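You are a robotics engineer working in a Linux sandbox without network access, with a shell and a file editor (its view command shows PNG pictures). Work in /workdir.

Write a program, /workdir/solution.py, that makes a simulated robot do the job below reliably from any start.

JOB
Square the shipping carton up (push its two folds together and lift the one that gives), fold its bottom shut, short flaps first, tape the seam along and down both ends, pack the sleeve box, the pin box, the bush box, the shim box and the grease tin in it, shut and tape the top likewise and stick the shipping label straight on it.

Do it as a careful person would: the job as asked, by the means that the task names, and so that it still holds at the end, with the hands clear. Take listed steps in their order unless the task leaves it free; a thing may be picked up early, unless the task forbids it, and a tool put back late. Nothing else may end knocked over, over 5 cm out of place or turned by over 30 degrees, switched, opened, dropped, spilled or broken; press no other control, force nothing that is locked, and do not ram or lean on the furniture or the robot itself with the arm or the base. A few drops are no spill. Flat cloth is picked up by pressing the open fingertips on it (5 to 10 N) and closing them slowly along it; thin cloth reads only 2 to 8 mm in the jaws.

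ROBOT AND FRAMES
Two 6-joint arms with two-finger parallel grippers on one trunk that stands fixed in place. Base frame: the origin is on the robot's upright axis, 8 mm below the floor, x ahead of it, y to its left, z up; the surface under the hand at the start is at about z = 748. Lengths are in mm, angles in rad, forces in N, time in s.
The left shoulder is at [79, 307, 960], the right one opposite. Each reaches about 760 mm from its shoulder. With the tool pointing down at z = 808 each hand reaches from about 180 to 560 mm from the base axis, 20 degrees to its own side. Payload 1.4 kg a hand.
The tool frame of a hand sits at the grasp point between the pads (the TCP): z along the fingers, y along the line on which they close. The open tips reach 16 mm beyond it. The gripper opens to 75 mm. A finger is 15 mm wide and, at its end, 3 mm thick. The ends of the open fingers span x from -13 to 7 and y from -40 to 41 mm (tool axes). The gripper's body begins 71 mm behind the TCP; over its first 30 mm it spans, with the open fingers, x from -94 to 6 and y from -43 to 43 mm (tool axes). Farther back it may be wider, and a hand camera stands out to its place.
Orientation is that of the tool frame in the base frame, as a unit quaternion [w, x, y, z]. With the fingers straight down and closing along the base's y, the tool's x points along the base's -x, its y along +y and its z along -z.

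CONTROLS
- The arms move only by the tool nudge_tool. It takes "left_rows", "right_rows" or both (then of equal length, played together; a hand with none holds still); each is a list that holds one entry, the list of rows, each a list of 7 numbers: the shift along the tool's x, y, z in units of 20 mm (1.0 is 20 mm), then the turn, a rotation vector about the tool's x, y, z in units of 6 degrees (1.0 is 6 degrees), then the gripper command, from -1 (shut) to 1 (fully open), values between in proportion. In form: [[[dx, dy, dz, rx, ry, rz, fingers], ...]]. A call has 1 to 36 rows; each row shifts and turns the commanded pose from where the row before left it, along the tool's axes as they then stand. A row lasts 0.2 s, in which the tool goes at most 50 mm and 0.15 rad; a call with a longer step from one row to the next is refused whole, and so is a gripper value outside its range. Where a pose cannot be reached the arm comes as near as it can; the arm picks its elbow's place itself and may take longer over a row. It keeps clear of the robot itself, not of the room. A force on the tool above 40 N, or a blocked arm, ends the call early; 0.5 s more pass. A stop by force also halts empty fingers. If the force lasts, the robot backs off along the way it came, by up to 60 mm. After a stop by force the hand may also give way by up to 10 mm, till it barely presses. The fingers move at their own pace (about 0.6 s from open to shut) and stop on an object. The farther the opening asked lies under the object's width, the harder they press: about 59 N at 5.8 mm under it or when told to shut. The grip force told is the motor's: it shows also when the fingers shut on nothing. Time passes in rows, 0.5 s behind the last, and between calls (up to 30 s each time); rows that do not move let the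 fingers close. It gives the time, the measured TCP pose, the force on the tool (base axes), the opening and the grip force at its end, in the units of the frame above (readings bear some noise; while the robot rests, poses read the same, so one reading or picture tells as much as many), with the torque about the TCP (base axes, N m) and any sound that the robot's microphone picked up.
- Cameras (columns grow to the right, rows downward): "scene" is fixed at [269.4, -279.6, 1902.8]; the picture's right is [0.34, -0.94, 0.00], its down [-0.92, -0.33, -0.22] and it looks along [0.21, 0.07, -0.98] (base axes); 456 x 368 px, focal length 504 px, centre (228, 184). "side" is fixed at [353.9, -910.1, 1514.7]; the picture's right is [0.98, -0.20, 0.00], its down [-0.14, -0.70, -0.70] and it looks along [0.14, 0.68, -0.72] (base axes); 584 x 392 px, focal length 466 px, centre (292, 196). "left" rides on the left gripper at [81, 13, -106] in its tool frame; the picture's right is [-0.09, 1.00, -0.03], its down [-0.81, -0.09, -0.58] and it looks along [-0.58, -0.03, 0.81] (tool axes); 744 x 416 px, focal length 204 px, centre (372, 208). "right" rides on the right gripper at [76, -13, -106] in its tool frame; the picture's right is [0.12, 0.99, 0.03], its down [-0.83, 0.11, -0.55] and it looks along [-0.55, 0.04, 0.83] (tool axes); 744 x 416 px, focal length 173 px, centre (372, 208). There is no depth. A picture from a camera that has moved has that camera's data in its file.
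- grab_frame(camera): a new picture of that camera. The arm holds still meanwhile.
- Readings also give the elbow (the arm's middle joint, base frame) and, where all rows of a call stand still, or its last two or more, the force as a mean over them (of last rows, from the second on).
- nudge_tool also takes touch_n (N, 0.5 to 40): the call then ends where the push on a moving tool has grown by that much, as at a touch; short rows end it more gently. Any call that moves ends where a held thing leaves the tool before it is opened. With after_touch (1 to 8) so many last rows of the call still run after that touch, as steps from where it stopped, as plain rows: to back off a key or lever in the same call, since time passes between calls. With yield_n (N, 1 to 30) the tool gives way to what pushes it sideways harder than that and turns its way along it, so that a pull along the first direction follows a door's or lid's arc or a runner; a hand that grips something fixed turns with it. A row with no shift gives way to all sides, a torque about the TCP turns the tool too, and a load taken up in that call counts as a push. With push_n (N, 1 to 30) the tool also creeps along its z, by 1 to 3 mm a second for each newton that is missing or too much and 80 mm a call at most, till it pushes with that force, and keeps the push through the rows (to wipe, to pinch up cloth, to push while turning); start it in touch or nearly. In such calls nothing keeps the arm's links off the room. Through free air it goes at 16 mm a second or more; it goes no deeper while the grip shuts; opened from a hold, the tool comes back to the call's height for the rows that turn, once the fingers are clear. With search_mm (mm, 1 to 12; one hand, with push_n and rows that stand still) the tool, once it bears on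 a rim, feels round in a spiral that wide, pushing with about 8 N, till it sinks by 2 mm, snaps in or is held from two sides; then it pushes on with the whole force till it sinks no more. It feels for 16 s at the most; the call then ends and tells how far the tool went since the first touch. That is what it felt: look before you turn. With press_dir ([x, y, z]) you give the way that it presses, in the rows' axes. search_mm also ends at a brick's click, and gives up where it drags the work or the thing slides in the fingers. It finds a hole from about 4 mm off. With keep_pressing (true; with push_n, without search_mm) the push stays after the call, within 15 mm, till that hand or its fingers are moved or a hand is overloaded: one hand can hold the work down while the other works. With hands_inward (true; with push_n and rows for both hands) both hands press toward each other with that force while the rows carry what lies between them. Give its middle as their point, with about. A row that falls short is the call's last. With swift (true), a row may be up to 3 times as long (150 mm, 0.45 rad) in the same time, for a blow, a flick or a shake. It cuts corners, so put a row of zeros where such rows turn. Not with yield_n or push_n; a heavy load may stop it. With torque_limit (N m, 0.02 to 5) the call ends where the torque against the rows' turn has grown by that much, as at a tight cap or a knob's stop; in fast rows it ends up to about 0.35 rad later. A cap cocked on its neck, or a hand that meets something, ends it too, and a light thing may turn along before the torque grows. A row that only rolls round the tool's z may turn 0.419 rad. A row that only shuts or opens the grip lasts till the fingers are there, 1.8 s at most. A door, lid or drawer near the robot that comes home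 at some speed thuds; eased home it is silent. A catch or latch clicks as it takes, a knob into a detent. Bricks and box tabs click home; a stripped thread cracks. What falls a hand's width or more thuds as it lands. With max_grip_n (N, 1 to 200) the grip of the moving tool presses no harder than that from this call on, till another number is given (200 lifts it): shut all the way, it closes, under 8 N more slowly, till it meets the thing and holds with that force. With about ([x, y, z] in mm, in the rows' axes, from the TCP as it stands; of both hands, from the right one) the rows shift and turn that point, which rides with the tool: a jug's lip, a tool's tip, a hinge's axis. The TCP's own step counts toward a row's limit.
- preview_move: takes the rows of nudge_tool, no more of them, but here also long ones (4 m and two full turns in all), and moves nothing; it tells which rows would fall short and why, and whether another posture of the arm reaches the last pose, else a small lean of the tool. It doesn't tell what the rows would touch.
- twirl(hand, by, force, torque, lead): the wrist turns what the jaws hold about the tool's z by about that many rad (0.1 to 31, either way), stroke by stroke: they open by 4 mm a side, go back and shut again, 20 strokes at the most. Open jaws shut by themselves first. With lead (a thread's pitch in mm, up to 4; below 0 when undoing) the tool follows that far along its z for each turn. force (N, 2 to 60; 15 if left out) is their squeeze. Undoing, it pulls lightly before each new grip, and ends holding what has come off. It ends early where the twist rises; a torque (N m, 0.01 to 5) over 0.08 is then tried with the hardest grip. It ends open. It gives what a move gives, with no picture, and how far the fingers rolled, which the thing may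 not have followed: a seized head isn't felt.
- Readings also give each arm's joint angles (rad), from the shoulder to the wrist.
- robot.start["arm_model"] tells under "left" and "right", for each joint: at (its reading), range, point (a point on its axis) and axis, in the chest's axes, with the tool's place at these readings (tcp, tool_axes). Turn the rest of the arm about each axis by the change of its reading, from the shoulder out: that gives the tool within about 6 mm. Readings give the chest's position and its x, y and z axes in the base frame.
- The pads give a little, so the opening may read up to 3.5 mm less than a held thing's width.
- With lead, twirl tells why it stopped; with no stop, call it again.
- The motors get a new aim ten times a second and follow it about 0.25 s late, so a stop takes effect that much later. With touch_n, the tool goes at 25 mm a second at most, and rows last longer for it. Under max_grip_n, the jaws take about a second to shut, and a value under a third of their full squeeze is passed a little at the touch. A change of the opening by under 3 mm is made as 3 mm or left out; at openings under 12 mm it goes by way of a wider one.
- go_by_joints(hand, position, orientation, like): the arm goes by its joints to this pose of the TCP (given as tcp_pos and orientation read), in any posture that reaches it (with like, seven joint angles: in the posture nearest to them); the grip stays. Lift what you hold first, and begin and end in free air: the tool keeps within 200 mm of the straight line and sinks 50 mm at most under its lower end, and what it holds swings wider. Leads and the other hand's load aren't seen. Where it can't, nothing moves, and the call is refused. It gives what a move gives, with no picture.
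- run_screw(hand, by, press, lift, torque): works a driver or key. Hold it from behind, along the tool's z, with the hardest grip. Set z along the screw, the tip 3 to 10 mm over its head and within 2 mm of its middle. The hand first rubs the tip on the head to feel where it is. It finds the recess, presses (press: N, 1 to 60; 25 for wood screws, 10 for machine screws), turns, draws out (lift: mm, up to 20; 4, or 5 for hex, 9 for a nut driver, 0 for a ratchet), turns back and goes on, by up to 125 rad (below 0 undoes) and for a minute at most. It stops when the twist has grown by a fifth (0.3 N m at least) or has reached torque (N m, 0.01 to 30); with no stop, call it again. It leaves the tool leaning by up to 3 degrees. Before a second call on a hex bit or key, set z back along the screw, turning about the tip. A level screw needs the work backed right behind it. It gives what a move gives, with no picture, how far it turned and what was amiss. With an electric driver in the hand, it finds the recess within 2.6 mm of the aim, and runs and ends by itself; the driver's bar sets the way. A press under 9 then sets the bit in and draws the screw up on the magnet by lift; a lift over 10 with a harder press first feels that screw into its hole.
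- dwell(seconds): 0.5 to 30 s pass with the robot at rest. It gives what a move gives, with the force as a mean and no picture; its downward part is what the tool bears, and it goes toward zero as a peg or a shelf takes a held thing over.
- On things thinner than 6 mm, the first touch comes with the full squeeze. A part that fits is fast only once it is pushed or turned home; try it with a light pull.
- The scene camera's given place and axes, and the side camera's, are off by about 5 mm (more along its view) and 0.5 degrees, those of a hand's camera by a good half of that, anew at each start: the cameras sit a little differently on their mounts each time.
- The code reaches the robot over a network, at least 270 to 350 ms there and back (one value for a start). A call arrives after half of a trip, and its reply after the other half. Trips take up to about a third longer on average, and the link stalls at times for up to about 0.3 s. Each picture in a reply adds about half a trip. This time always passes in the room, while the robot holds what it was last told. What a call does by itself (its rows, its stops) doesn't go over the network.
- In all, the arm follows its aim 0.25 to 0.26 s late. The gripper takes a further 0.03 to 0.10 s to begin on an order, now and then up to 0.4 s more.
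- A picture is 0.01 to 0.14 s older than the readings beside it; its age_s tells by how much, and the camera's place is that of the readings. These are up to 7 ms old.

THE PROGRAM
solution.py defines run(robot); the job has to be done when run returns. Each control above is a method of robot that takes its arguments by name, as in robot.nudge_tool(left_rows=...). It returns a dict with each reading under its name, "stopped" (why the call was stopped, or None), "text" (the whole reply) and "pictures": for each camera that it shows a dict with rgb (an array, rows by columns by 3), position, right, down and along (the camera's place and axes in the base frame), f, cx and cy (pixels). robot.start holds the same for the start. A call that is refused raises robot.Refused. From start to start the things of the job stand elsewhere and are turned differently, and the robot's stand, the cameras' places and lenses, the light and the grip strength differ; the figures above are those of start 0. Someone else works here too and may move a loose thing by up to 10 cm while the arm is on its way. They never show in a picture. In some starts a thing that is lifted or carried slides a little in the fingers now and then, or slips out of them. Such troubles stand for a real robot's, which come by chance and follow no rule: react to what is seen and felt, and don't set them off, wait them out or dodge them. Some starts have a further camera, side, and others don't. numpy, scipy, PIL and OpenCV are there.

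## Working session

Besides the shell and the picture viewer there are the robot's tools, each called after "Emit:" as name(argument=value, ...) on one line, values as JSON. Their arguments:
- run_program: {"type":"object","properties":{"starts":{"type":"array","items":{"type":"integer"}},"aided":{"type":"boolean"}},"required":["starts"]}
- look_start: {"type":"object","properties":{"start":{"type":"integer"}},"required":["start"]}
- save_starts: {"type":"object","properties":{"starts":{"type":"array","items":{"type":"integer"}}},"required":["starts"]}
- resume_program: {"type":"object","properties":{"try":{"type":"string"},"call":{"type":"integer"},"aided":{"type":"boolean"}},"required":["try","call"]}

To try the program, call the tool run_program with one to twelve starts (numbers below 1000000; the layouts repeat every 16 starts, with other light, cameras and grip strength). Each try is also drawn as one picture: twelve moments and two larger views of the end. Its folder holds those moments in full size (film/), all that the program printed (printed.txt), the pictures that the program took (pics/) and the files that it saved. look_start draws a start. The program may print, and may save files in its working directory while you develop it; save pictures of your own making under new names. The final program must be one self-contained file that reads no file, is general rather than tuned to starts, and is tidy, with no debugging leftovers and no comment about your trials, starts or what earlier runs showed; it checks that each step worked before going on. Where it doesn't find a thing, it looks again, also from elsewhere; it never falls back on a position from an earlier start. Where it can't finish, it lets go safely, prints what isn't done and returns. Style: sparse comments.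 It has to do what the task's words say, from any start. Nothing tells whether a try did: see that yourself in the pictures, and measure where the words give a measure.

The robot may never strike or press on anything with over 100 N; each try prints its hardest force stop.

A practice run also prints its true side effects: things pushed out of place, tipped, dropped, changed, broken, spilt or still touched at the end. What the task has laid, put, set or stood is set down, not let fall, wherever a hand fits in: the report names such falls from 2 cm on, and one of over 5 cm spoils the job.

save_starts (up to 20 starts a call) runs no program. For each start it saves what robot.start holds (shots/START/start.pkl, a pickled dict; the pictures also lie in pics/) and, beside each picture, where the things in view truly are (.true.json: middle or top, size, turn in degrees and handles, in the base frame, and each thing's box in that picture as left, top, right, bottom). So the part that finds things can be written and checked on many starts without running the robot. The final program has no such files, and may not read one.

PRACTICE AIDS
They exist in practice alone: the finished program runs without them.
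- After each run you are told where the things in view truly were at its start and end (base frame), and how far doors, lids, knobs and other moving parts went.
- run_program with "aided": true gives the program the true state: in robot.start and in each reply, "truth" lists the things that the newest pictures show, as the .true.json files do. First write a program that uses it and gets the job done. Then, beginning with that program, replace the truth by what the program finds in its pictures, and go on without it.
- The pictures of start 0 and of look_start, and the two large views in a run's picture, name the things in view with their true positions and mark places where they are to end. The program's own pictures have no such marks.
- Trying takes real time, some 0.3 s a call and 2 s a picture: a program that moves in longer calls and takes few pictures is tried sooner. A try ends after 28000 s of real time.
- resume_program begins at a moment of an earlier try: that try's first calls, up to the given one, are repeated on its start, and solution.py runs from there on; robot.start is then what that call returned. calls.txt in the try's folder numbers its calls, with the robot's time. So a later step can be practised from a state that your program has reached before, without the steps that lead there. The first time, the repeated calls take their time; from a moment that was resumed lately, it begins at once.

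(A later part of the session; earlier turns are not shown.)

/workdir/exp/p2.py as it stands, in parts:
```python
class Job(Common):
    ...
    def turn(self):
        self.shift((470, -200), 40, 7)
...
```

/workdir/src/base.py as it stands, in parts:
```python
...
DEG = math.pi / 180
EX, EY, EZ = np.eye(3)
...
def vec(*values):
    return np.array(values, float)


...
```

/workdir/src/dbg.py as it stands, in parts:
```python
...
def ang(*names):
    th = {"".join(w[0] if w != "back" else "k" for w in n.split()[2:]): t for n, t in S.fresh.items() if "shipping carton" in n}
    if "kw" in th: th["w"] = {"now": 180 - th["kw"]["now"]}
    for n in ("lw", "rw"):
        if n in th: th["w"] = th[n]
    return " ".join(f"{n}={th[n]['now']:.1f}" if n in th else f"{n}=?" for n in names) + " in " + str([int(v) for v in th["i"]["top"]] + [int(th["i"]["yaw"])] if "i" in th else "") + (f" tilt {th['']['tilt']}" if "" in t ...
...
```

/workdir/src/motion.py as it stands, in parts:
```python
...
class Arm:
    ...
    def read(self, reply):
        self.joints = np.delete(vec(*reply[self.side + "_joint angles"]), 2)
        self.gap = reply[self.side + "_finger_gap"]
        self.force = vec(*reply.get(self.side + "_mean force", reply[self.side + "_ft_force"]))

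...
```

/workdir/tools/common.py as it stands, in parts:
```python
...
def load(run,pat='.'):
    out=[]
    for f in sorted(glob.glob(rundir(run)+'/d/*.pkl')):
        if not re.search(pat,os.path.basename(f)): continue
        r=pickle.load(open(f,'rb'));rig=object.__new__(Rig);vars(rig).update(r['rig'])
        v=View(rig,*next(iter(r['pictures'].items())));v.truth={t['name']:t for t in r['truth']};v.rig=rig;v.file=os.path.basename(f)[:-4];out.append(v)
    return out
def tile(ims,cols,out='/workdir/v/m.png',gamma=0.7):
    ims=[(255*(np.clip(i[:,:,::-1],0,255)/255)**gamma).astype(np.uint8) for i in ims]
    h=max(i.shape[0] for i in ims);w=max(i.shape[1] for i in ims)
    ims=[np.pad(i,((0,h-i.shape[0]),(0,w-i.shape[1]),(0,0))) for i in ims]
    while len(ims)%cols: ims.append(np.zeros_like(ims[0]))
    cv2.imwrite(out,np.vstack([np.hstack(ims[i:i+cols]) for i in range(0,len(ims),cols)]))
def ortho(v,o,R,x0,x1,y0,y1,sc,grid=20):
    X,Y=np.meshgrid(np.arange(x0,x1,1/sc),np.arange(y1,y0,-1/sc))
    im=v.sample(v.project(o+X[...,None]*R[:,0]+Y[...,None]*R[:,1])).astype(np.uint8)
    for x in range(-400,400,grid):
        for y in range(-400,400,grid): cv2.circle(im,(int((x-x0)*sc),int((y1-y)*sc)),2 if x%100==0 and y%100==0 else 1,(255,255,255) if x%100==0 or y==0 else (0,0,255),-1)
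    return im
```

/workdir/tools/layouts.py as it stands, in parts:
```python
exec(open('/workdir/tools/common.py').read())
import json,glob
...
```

View /workdir/v/m.png

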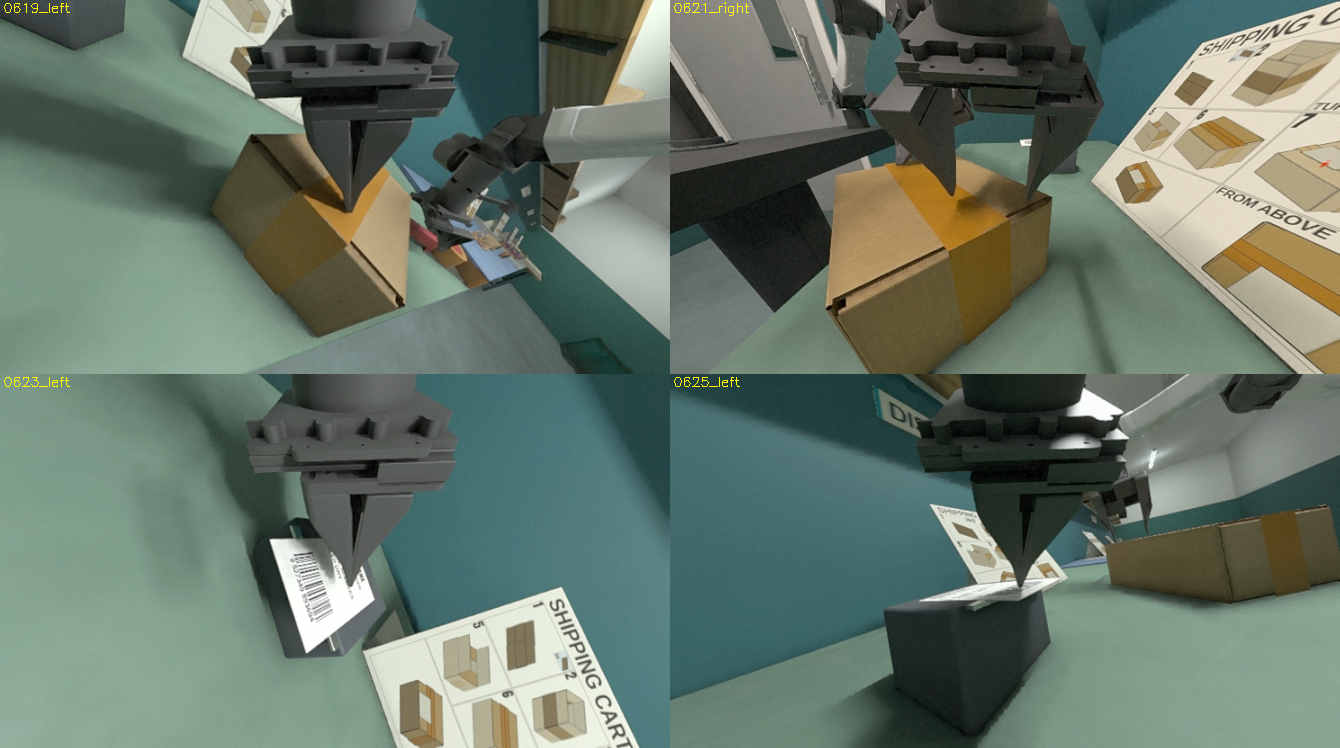

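```bash
cd /workdir && cat > tools/ends.py <<'EOF'
exec(open('/workdir/tools/common.py').read())
ims=[]
for run in sys.argv[1:]:
  for v in load(run,'left|right')[-8:]:
    t=v.truth
    for n in ('shipping carton left wall','shipping carton right wall'):
        if n not in t or 'shipping carton' not in t: continue
        c=vec(*t[n]['centre']);u=turn(t['shipping carton']['yaw']*DEG*EZ)@EX
        u*=np.sign((c-t['shipping carton']['centre'])@u)
        if (v.p-c)@u<70 or np.linalg.norm(v.p-c)>230: continue
        im=ortho(v,c+2*u,np.column_stack([np.cross(EZ,u),EZ]),-50,50,-62,62,3.2,10).astype(float)
        im=np.clip(im*150/im[100:300,100:220].mean((0,1)).max(),0,255).astype(np.uint8);cv2.putText(im,run+' '+v.file,(3,12),0,.45,(255,255,255));ims.append(im)
tile(ims,4,gamma=1.3)
EOF
python3 tools/ends.py 65 76; grep -E 'rip|snap' runs/065_start6/log.txt | sed 's/ in .*tilt 90//; s/heard: //g' | cut -c1-80
```

```text
(-126, -10) [-118.   -10.4   -1.8]  ['rip']
over [-76.9  19.    1.2]  ['rip']
top [-80.3  15.4   2.8]  ['rip']
(-45, 12) [-53.   15.3   0.7]  ['rip']
(0, 12) [-2.2 14.9 -1.8]  ['rip, rip, rip']
(50, 12) [49.9 13.3 -3. ]  ['rip, rip, rip']
(88, 12) [88.5 12.9 -0.8]  ['rip, rip']
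105 [104.2  13.6  -1.4]  ['rip']
(126, -12) [123.2 -10.5  -0.8]  ['rip']
(126, -40) [122.9 -36.7   0.3]  ['rip']
220 [221.5 -64.7   1.3]  ['snap']
```

View /workdir/v/m.png

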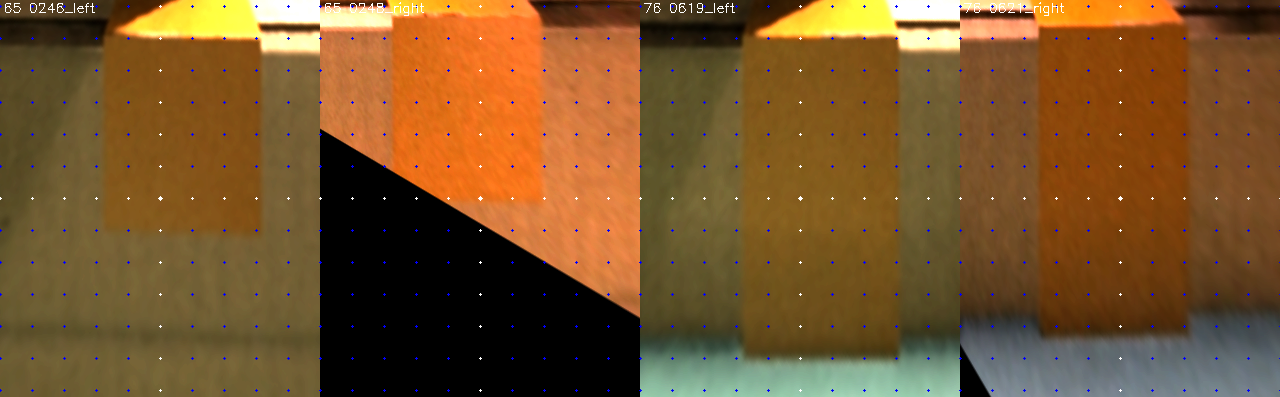

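```bash
cd /workdir && ls && wc -l src/*.py exp/*.py
```

```text
__pycache__
build.py
dry.py
exp
film.py
lg
mont.py
pics
runs
shots
solution.py
src
start0
tools
tx
v
   115 src/base.py
   108 src/dbg.py
   479 src/job.py
   183 src/motion.py
   202 src/plan.py
   124 src/things.py
   207 src/vision.py
    31 exp/cal.py
    87 exp/common.py
    15 exp/e1.py
    29 exp/e2.py
    23 exp/e3.py
    19 exp/e4.py
    18 exp/e5.py
    37 exp/e6.py
    29 exp/e7.py
    28 exp/e8.py
    30 exp/e9.py
     8 exp/f1.py
    18 exp/f2.py
    32 exp/f3.py
    21 exp/fric.py
     9 exp/g1.py
    44 exp/g2.py
    28 exp/g3.py
    17 exp/g4.py
     9 exp/g5.py
    21 exp/g6.py
    18 exp/hand.py
    35 exp/lash.py
    24 exp/look1.py
    34 exp/look2.py
    13 exp/p1.py
     9 exp/p2.py
    19 exp/p3.py
    25 exp/sq1.py
    29 exp/sq2.py
    40 exp/sq3.py
  2217 total
```

```bash
cd /workdir && cat src/base.py src/vision.py
```

```text
import copy
import functools
import math

import cv2
import numpy as np
from scipy import ndimage
from scipy.optimize import least_squares
from scipy.spatial.distance import cdist
from scipy.spatial.transform import Rotation

DEG = math.pi / 180
EX, EY, EZ = np.eye(3)
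SIGN = {"left": -1, "right": 1}
LIMITS = np.array([[-2.583, 3.019], [-1.535, 2.059], [0.035, 3.054],
                   [-1.535, 1.535], [0.035, 3.106], [-2.059, 2.059]])
UPPER, FORE, FORE_BEND, WRIST = 264.0, 252.24, 0.2401, 74.0
HAND = np.array([44.0, 0.0, 166.3])
STIFFNESS = np.array([80.0, 80.0, 80.0, 10.0, 10.0, 10.0])
WRIST_DELAY = np.array([0, 0, 0, 0.6, 0.6, 0.6])
GEAR_GIVE = np.array([0.0008, 0.0012, 0.0006, 0.007, 0.009, 0.008])


class Failure(Exception):
    pass


class NoRoom(Failure):
    pass


def vec(*values):
    return np.array(values, float)


def unit(v):
    return np.asarray(v, float) / np.linalg.norm(v)


def wrap(angle, period=2 * math.pi):
    return (angle + period / 2) % period - period / 2


def turn(rotvec):
    return cv2.Rodrigues(np.asarray(rotvec, float))[0]


def turn_of(R):
    return Rotation.from_matrix(R).as_rotvec()


def frame(z, x):
    z = unit(z)
    x = unit(x - (x @ z) * z)
    return np.column_stack([x, np.cross(z, x), z])


def arm_points(side, q):
    s = SIGN[side]
    radial = vec(math.cos(q[0]), s * math.sin(q[0]), 0)
    points = [vec(60, -300 * s, 960) + 20 * radial]
    for length, a in ((UPPER, q[1]), (FORE, q[1] + q[2] - FORE_BEND), (WRIST, q[1] + q[2] + q[3])):
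        points.append(points[-1] + length * (math.sin(a) * radial + math.cos(a) * EZ))
    return points


def forward(side, q):
    s = SIGN[side]
    R = (turn(s * q[0] * EZ) @ turn((q[1] + q[2] + q[3]) * EY)
         @ turn(s * (q[4] - math.pi / 2) * EX) @ turn(s * q[5] * EZ))
    return arm_points(side, q)[-1] + R @ HAND, R


def inverse(side, p, R):
    s = SIGN[side]
    w = p - R @ HAND - (60, -300 * s, 960)
    heading = math.atan2(w[1], w[0])
    c, n = math.cos(heading), math.sin(heading)
    M = np.array([[c, n, 0], [-n, c, 0], [0, 0, 1]]) @ R
    pitch = math.atan2(M[0, 2], M[2, 2]) % (2 * math.pi)
    lean = -math.asin(max(-1, min(1, M[1, 2])))
    roll = math.atan2(M[1, 0], M[1, 1])
    r = math.hypot(w[0], w[1]) - 20 - WRIST * math.sin(pitch)
    h = w[2] - WRIST * math.cos(pitch)
    cosine = (r * r + h * h - UPPER ** 2 - FORE ** 2) / (2 * UPPER * FORE)
    bend = math.acos(max(-1, cosine)) if cosine < 1 else 3 * (1 - cosine)
    shoulder = math.atan2(r, h) - math.atan2(FORE * math.sin(bend), UPPER + FORE * math.cos(bend))
    elbow = bend + FORE_BEND
    return vec(s * heading, shoulder, elbow, pitch - shoulder - elbow, math.pi / 2 + s * lean, s * roll)


def margin(q):
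    """How far (rad) the joints stay from their ends and from the stretched arm."""
    return min((q - LIMITS[:, 0]).min(), (LIMITS[:, 1] - q).min(), q[2] - FORE_BEND - 0.25)


def jacobian(side, q):
    """Shift (mm) and turn of the tool for each joint's turn."""
    s = SIGN[side]
    p, R = forward(side, q)
    shoulder, elbow, wrist, hand = arm_points(side, q)
    across = vec(-s * math.sin(q[0]), math.cos(q[0]), 0)
    axes = np.array([s * EZ, across, across, across, s * np.cross(across, hand - wrist) / WRIST, s * R[:, 2]])
    origins = np.array([(60, -300 * s, 960), shoulder, elbow, wrist, hand, hand])
    return np.vstack([np.cross(axes, p - origins).T, axes.T])


def gravity(side, q):
    """Torque (N m) of the arm's own weight at each joint."""
    shoulder, elbow, wrist, hand = arm_points(side, q)
    p, R = forward(side, q)
    arms = np.array([(shoulder + elbow) / 2, (elbow + wrist) / 2, hand, p + R @ vec(-35, 0, -95)]) - p
    wrenches = np.c_[np.zeros((4, 2)), -np.ones(4), -arms[:, 1], arms[:, 0], np.zeros(4)]
    carried = np.arange(6) < vec(2, 3, 4, 6)[:, None]
    return vec(12.2, 8.3, 7.5, 6.9) @ (wrenches @ jacobian(side, q) * carried) / 1000
SLACK = [0.8] * 3 + [0.004] * 3
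CORNERS = np.array([[i, j, k] for i in (0, 1) for j in (0, 1) for k in (0, 1)], float)


def block(origin, a, b, c):
    return origin + CORNERS @ np.array([a, b, c])


def camera_pose(picture):
    U, _, V = np.linalg.svd(np.array([picture["right"], picture["down"], picture["along"]]).T)
    return vec(*picture["position"]), U @ V


class Rig:
    """Estimates of the joints' offsets, the seats of the cameras and arms, and the table's height."""

    PART = {"left": slice(0, 17), "right": slice(17, 34), "scene": slice(34, 40)}

    def __init__(self, start):
        self.mount = {}
        for side in SIGN:
            p, R = forward(side, np.delete(start[side + "_joint angles"], 2))
            eye, axes = camera_pose(start["pictures"][side])
            self.mount[side] = R.T @ (eye - p), R.T @ axes
        arm = [0.02, 0.03, 0.04, 0.06, 0.03, 0.035, 3, 3, 4, 0.005, 0.005, 0.005, 4, 3, 3, 0.005, 0.006]
        trunk = np.zeros((5, 41))
        trunk[:, 12:17] = trunk[:, 29:34] = np.diag([12, 5, 5, 0.01, 0.025])
        self.state = np.r_[np.zeros(40), 740.0]
        self.weight = np.linalg.inv(np.diag(vec(*arm, *arm, 5, 5, 10, 0.009, 0.009, 0.009, 8) ** 2) + trunk.T @ trunk)

    @property
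    def table(self):
        return self.state[-1]

    def tool(self, side, q, state=None, weight=None):
        """Where the tool truly is at these joint readings."""
        x = (self.state if state is None else state)[self.PART[side]]
        p, R = forward(side, q + x[:6] + GEAR_GIVE * (gravity(side, q) if weight is None else weight))
        lean, foot = turn([x[15], x[16], 0]), vec(60, 0, 900)
        return foot + x[12:15] + lean @ (p - foot), lean @ R

    def posture(self, side, p, R, exact=True):
        """The joint readings at which the tool truly has this pose."""
        x = self.state[self.PART[side]]
        lean, foot = turn([x[15], x[16], 0]), vec(60, 0, 900)
        q = inverse(side, foot + lean.T @ (p - foot - x[12:15]), lean.T @ R) - x[:6]
        return q - GEAR_GIVE * gravity(side, q) if exact else q

    def eye(self, view, state):
        x = state[self.PART[view.name]]
        if view.name == "scene":
            return view.given[0] + x[:3], turn(x[3:]) @ view.given[1]
        p, R = self.tool(view.name, view.joints, state, view.weight)
        seat, axes = self.mount[view.name]
        return p + R @ (seat + x[6:9]), R @ turn(x[9:12]) @ axes


class View:
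    def __init__(self, rig, name, picture):
        self.name = name
        self.given = camera_pose(picture)
        self.f, self.centre = picture["f"], vec(picture["cx"] - 0.5, picture["cy"] - 0.5)
        self.rgb = cv2.GaussianBlur(np.asarray(picture["rgb"], np.float32), (0, 0), 0.7)
        if name in SIGN:
            seat, axes = rig.mount[name]
            R = self.given[1] @ axes.T
            self.joints = inverse(name, self.given[0] - R @ seat, R)
            self.weight = gravity(name, self.joints)
            self.p, self.R = seat, axes
            column, row = self.project(vec(-15, 0, -115)).astype(int)
            row = min(row, len(self.rgb) - 20)
            grey = self.rgb[row - 20:row + 20, column - 25:column + 25].mean((0, 1)) + 1
            self.rgb *= grey.mean() / grey
        self.p, self.R = rig.eye(self, rig.state)

    def project(self, points):
        d = (points - self.p) @ self.R
        return d[..., :2] / np.maximum(d[..., 2:], 5) * self.f + self.centre

    def ray(self, pixels):
        d = (pixels - self.centre) / self.f
        return d @ self.R.T[:2] + self.R[:, 2]

    def on_level(self, pixels, z):
        d = self.ray(pixels)
        return self.p + d * (z - self.p[2]) / np.minimum(d[..., 2:], -1e-3)

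    def shows(self, pixels, border=2):
        return ((pixels >= border) & (pixels < np.array(self.rgb.shape[1::-1]) - 1 - border)).all(-1)

    def sample(self, pixels):
        pixels = pixels.astype(np.float32)
        return cv2.remap(self.rgb, pixels[..., 0], pixels[..., 1], cv2.INTER_LINEAR, borderMode=cv2.BORDER_CONSTANT)


def tint(rgb):
    """Redness and blueness (log ratios to green), and brightness."""
    log = np.log(rgb + 6)
    return log[..., 0] - log[..., 1], log[..., 2] - log[..., 1], rgb.mean(-1)


def is_card(rgb):
    red, blue, light = tint(rgb)
    return (red > 0.08) & (red < 0.42) & (blue < -0.1) & (blue > -0.62) & (light > 22)


def is_room(rgb):
    red, _, light = tint(rgb)
    return (red < -0.07) & (light > 25)


def card_rim(inner, outer):
    return is_card(inner) & is_room(outer)


def outline(view, bodies, spacing=5):
    """Points on the common outline of convex bodies: two corners, the share between them and the normal."""
    found, hulls, first = [], [], 0
    for body in bodies:
        pixels = view.project(body)
        depth = (body - view.p) @ view.R[:, 2]
        a = cv2.convexHull(pixels.astype(np.float32), returnPoints=False)[:, 0]
        b = np.roll(a, -1)
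        length = np.linalg.norm(pixels[b] - pixels[a], axis=1) + 1e-9
        normals = (pixels[b] - pixels[a])[:, ::-1] * (1, -1) / length[:, None]
        hulls.append((normals, (normals * pixels[a]).sum(1)))
        for i, j, count, normal in zip(a, b, np.minimum(length / spacing + 0.5, 40).astype(int), normals):
            if min(depth[i], depth[j]) > 5:
                found += [(first + i, first + j, (k + 0.5) / count, *normal) for k in range(count)]
        first += len(body)
    found = np.array(found).reshape(-1, 5)
    pixels = view.project(between(np.vstack(bodies), found)) + 0.05 * found[:, 3:]
    keep = view.shows(pixels, 3)
    for normals, distances in hulls:
        keep &= (pixels @ normals.T - distances).max(1) > 0
    return found[keep]


def between(corners, marks):
    a, b = corners[..., marks[:, 0].astype(int), :], corners[..., marks[:, 1].astype(int), :]
    return a + marks[:, 2:3] * (b - a)


def find_edges(view, pixels, normals, reach, rim):
    """How far along each normal the nearest fitting edge lies, and whether there is one."""
    steps = np.arange(-math.ceil(reach) - 3, math.ceil(reach) + 3.1, 0.5)
    colours = view.sample(pixels[:, None] + steps[:, None] * normals[:, None])
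    inner, outer = colours[:, :-12], colours[:, 12:]
    slope = ((colours[:, 4:-8] - colours[:, 8:-4]) * (inner - outer)).sum(2)
    slope /= np.linalg.norm(inner - outer, axis=2) + 1
    peak = rim(inner, outer)[:, 1:-1] & (slope[:, 1:-1] >= slope[:, :-2]) & (slope[:, 1:-1] > slope[:, 2:])
    best = (peak * slope[:, 1:-1] / (1 + (steps[7:-7] / reach) ** 2)).argmax(1)
    rows = np.arange(len(pixels))
    before, top, after = (slope[rows, best + k] for k in range(3))
    return steps[best + 7] + 0.25 * (before - after) / np.minimum(before - 2 * top + after, -1e-3), peak[rows, best]


def fit(rig, views, shape, guess, spread, rim, reaches=(16, 10, 6, 4, 2.5, 2.5), learn=False):
    """Fits the parameters of a shape to its outline in the views; gives them, their doubt and the share seen."""
    guess = np.asarray(guess, float)
    size, fixed = len(guess), len(rig.state)
    start = np.r_[rig.state, guess, np.zeros(6 * len(views))]
    slack = [[0.1] * 3 + [1e-4] * 3 if v.name == "scene" else SLACK for v in views]
    prior = np.diag(np.r_[np.ones(fixed), spread, np.ravel(slack)] ** -2.0)
    prior[:fixed, :fixed] = rig.weight
    x, own = start.copy(), slice(fixed, fixed + size)
    for reach in reaches:
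        level = x[fixed - 1] * EZ
        bodies = [body + level for body in shape(x[own])]
        corners = np.vstack(bodies)
        motion = np.array([0 * corners + EZ] + [(np.vstack(shape(x[own] + d)) + level - corners) / 1e-4
                                                for d in 1e-4 * np.eye(size)])
        systems, seen, expected = [], 0, 1
        for k, view in enumerate(views):
            free = fixed + size + 6 * k + np.arange(6)
            part = np.arange(fixed)[rig.PART[view.name]]
            p, R = rig.eye(view, x)
            nudged = [rig.eye(view, x[:fixed] + 1e-5 * (np.arange(fixed) == i)) for i in part]
            twists = np.array([np.r_[p2 - p, (R2 @ R.T)[(2, 0, 1), (1, 2, 0)]] for p2, R2 in nudged]) / 1e-5
            view.p, view.R = p + x[free[:3]], turn(x[free[3:]]) @ R
            marks = outline(view, bodies)
            expected += len(marks)
            if not len(marks):
                continue
            miss, found = find_edges(view, view.project(between(corners, marks)), marks[:, 3:], reach, rim)
            marks, miss = marks[found], miss[found]
            seen += np.sum(np.abs(miss) < 1.2)
            arm = between(corners, marks) - view.p
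            d = arm @ view.R
            pull = np.c_[marks[:, 3:], -(marks[:, 3:] * d[:, :2]).sum(1) / d[:, 2]] * view.f / d[:, 2:] @ view.R.T
            by_eye = -np.c_[pull, np.cross(arm, pull)]
            J = np.c_[by_eye @ twists.T, (between(motion, marks) * pull).sum(2).T, by_eye]
            systems.append((np.r_[part, fixed - 1:fixed + size, free], J, miss))
        step = np.zeros(len(x))
        for scale in (reach, reach / 2, reach / 4, reach / 5):
            H, g = prior.copy(), prior @ (start - x)
            for index, J, miss in systems:
                weight = 1 / (1 + ((miss - J @ step[index]) / scale) ** 2) / max(0.7, reach / 5) ** 2
                H[np.ix_(index, index)] += J.T * weight @ J
                g[index] += J.T @ (weight * miss)
            step = np.linalg.solve(H, g)
        x += step
    doubt = np.linalg.inv(H)
    if learn:
        rig.state, rig.weight = x[:fixed], np.linalg.inv(doubt[:fixed, :fixed])
    fit.debug = x, systems
    return x[own], np.sqrt(np.diag(doubt)[own]), seen / expected
```

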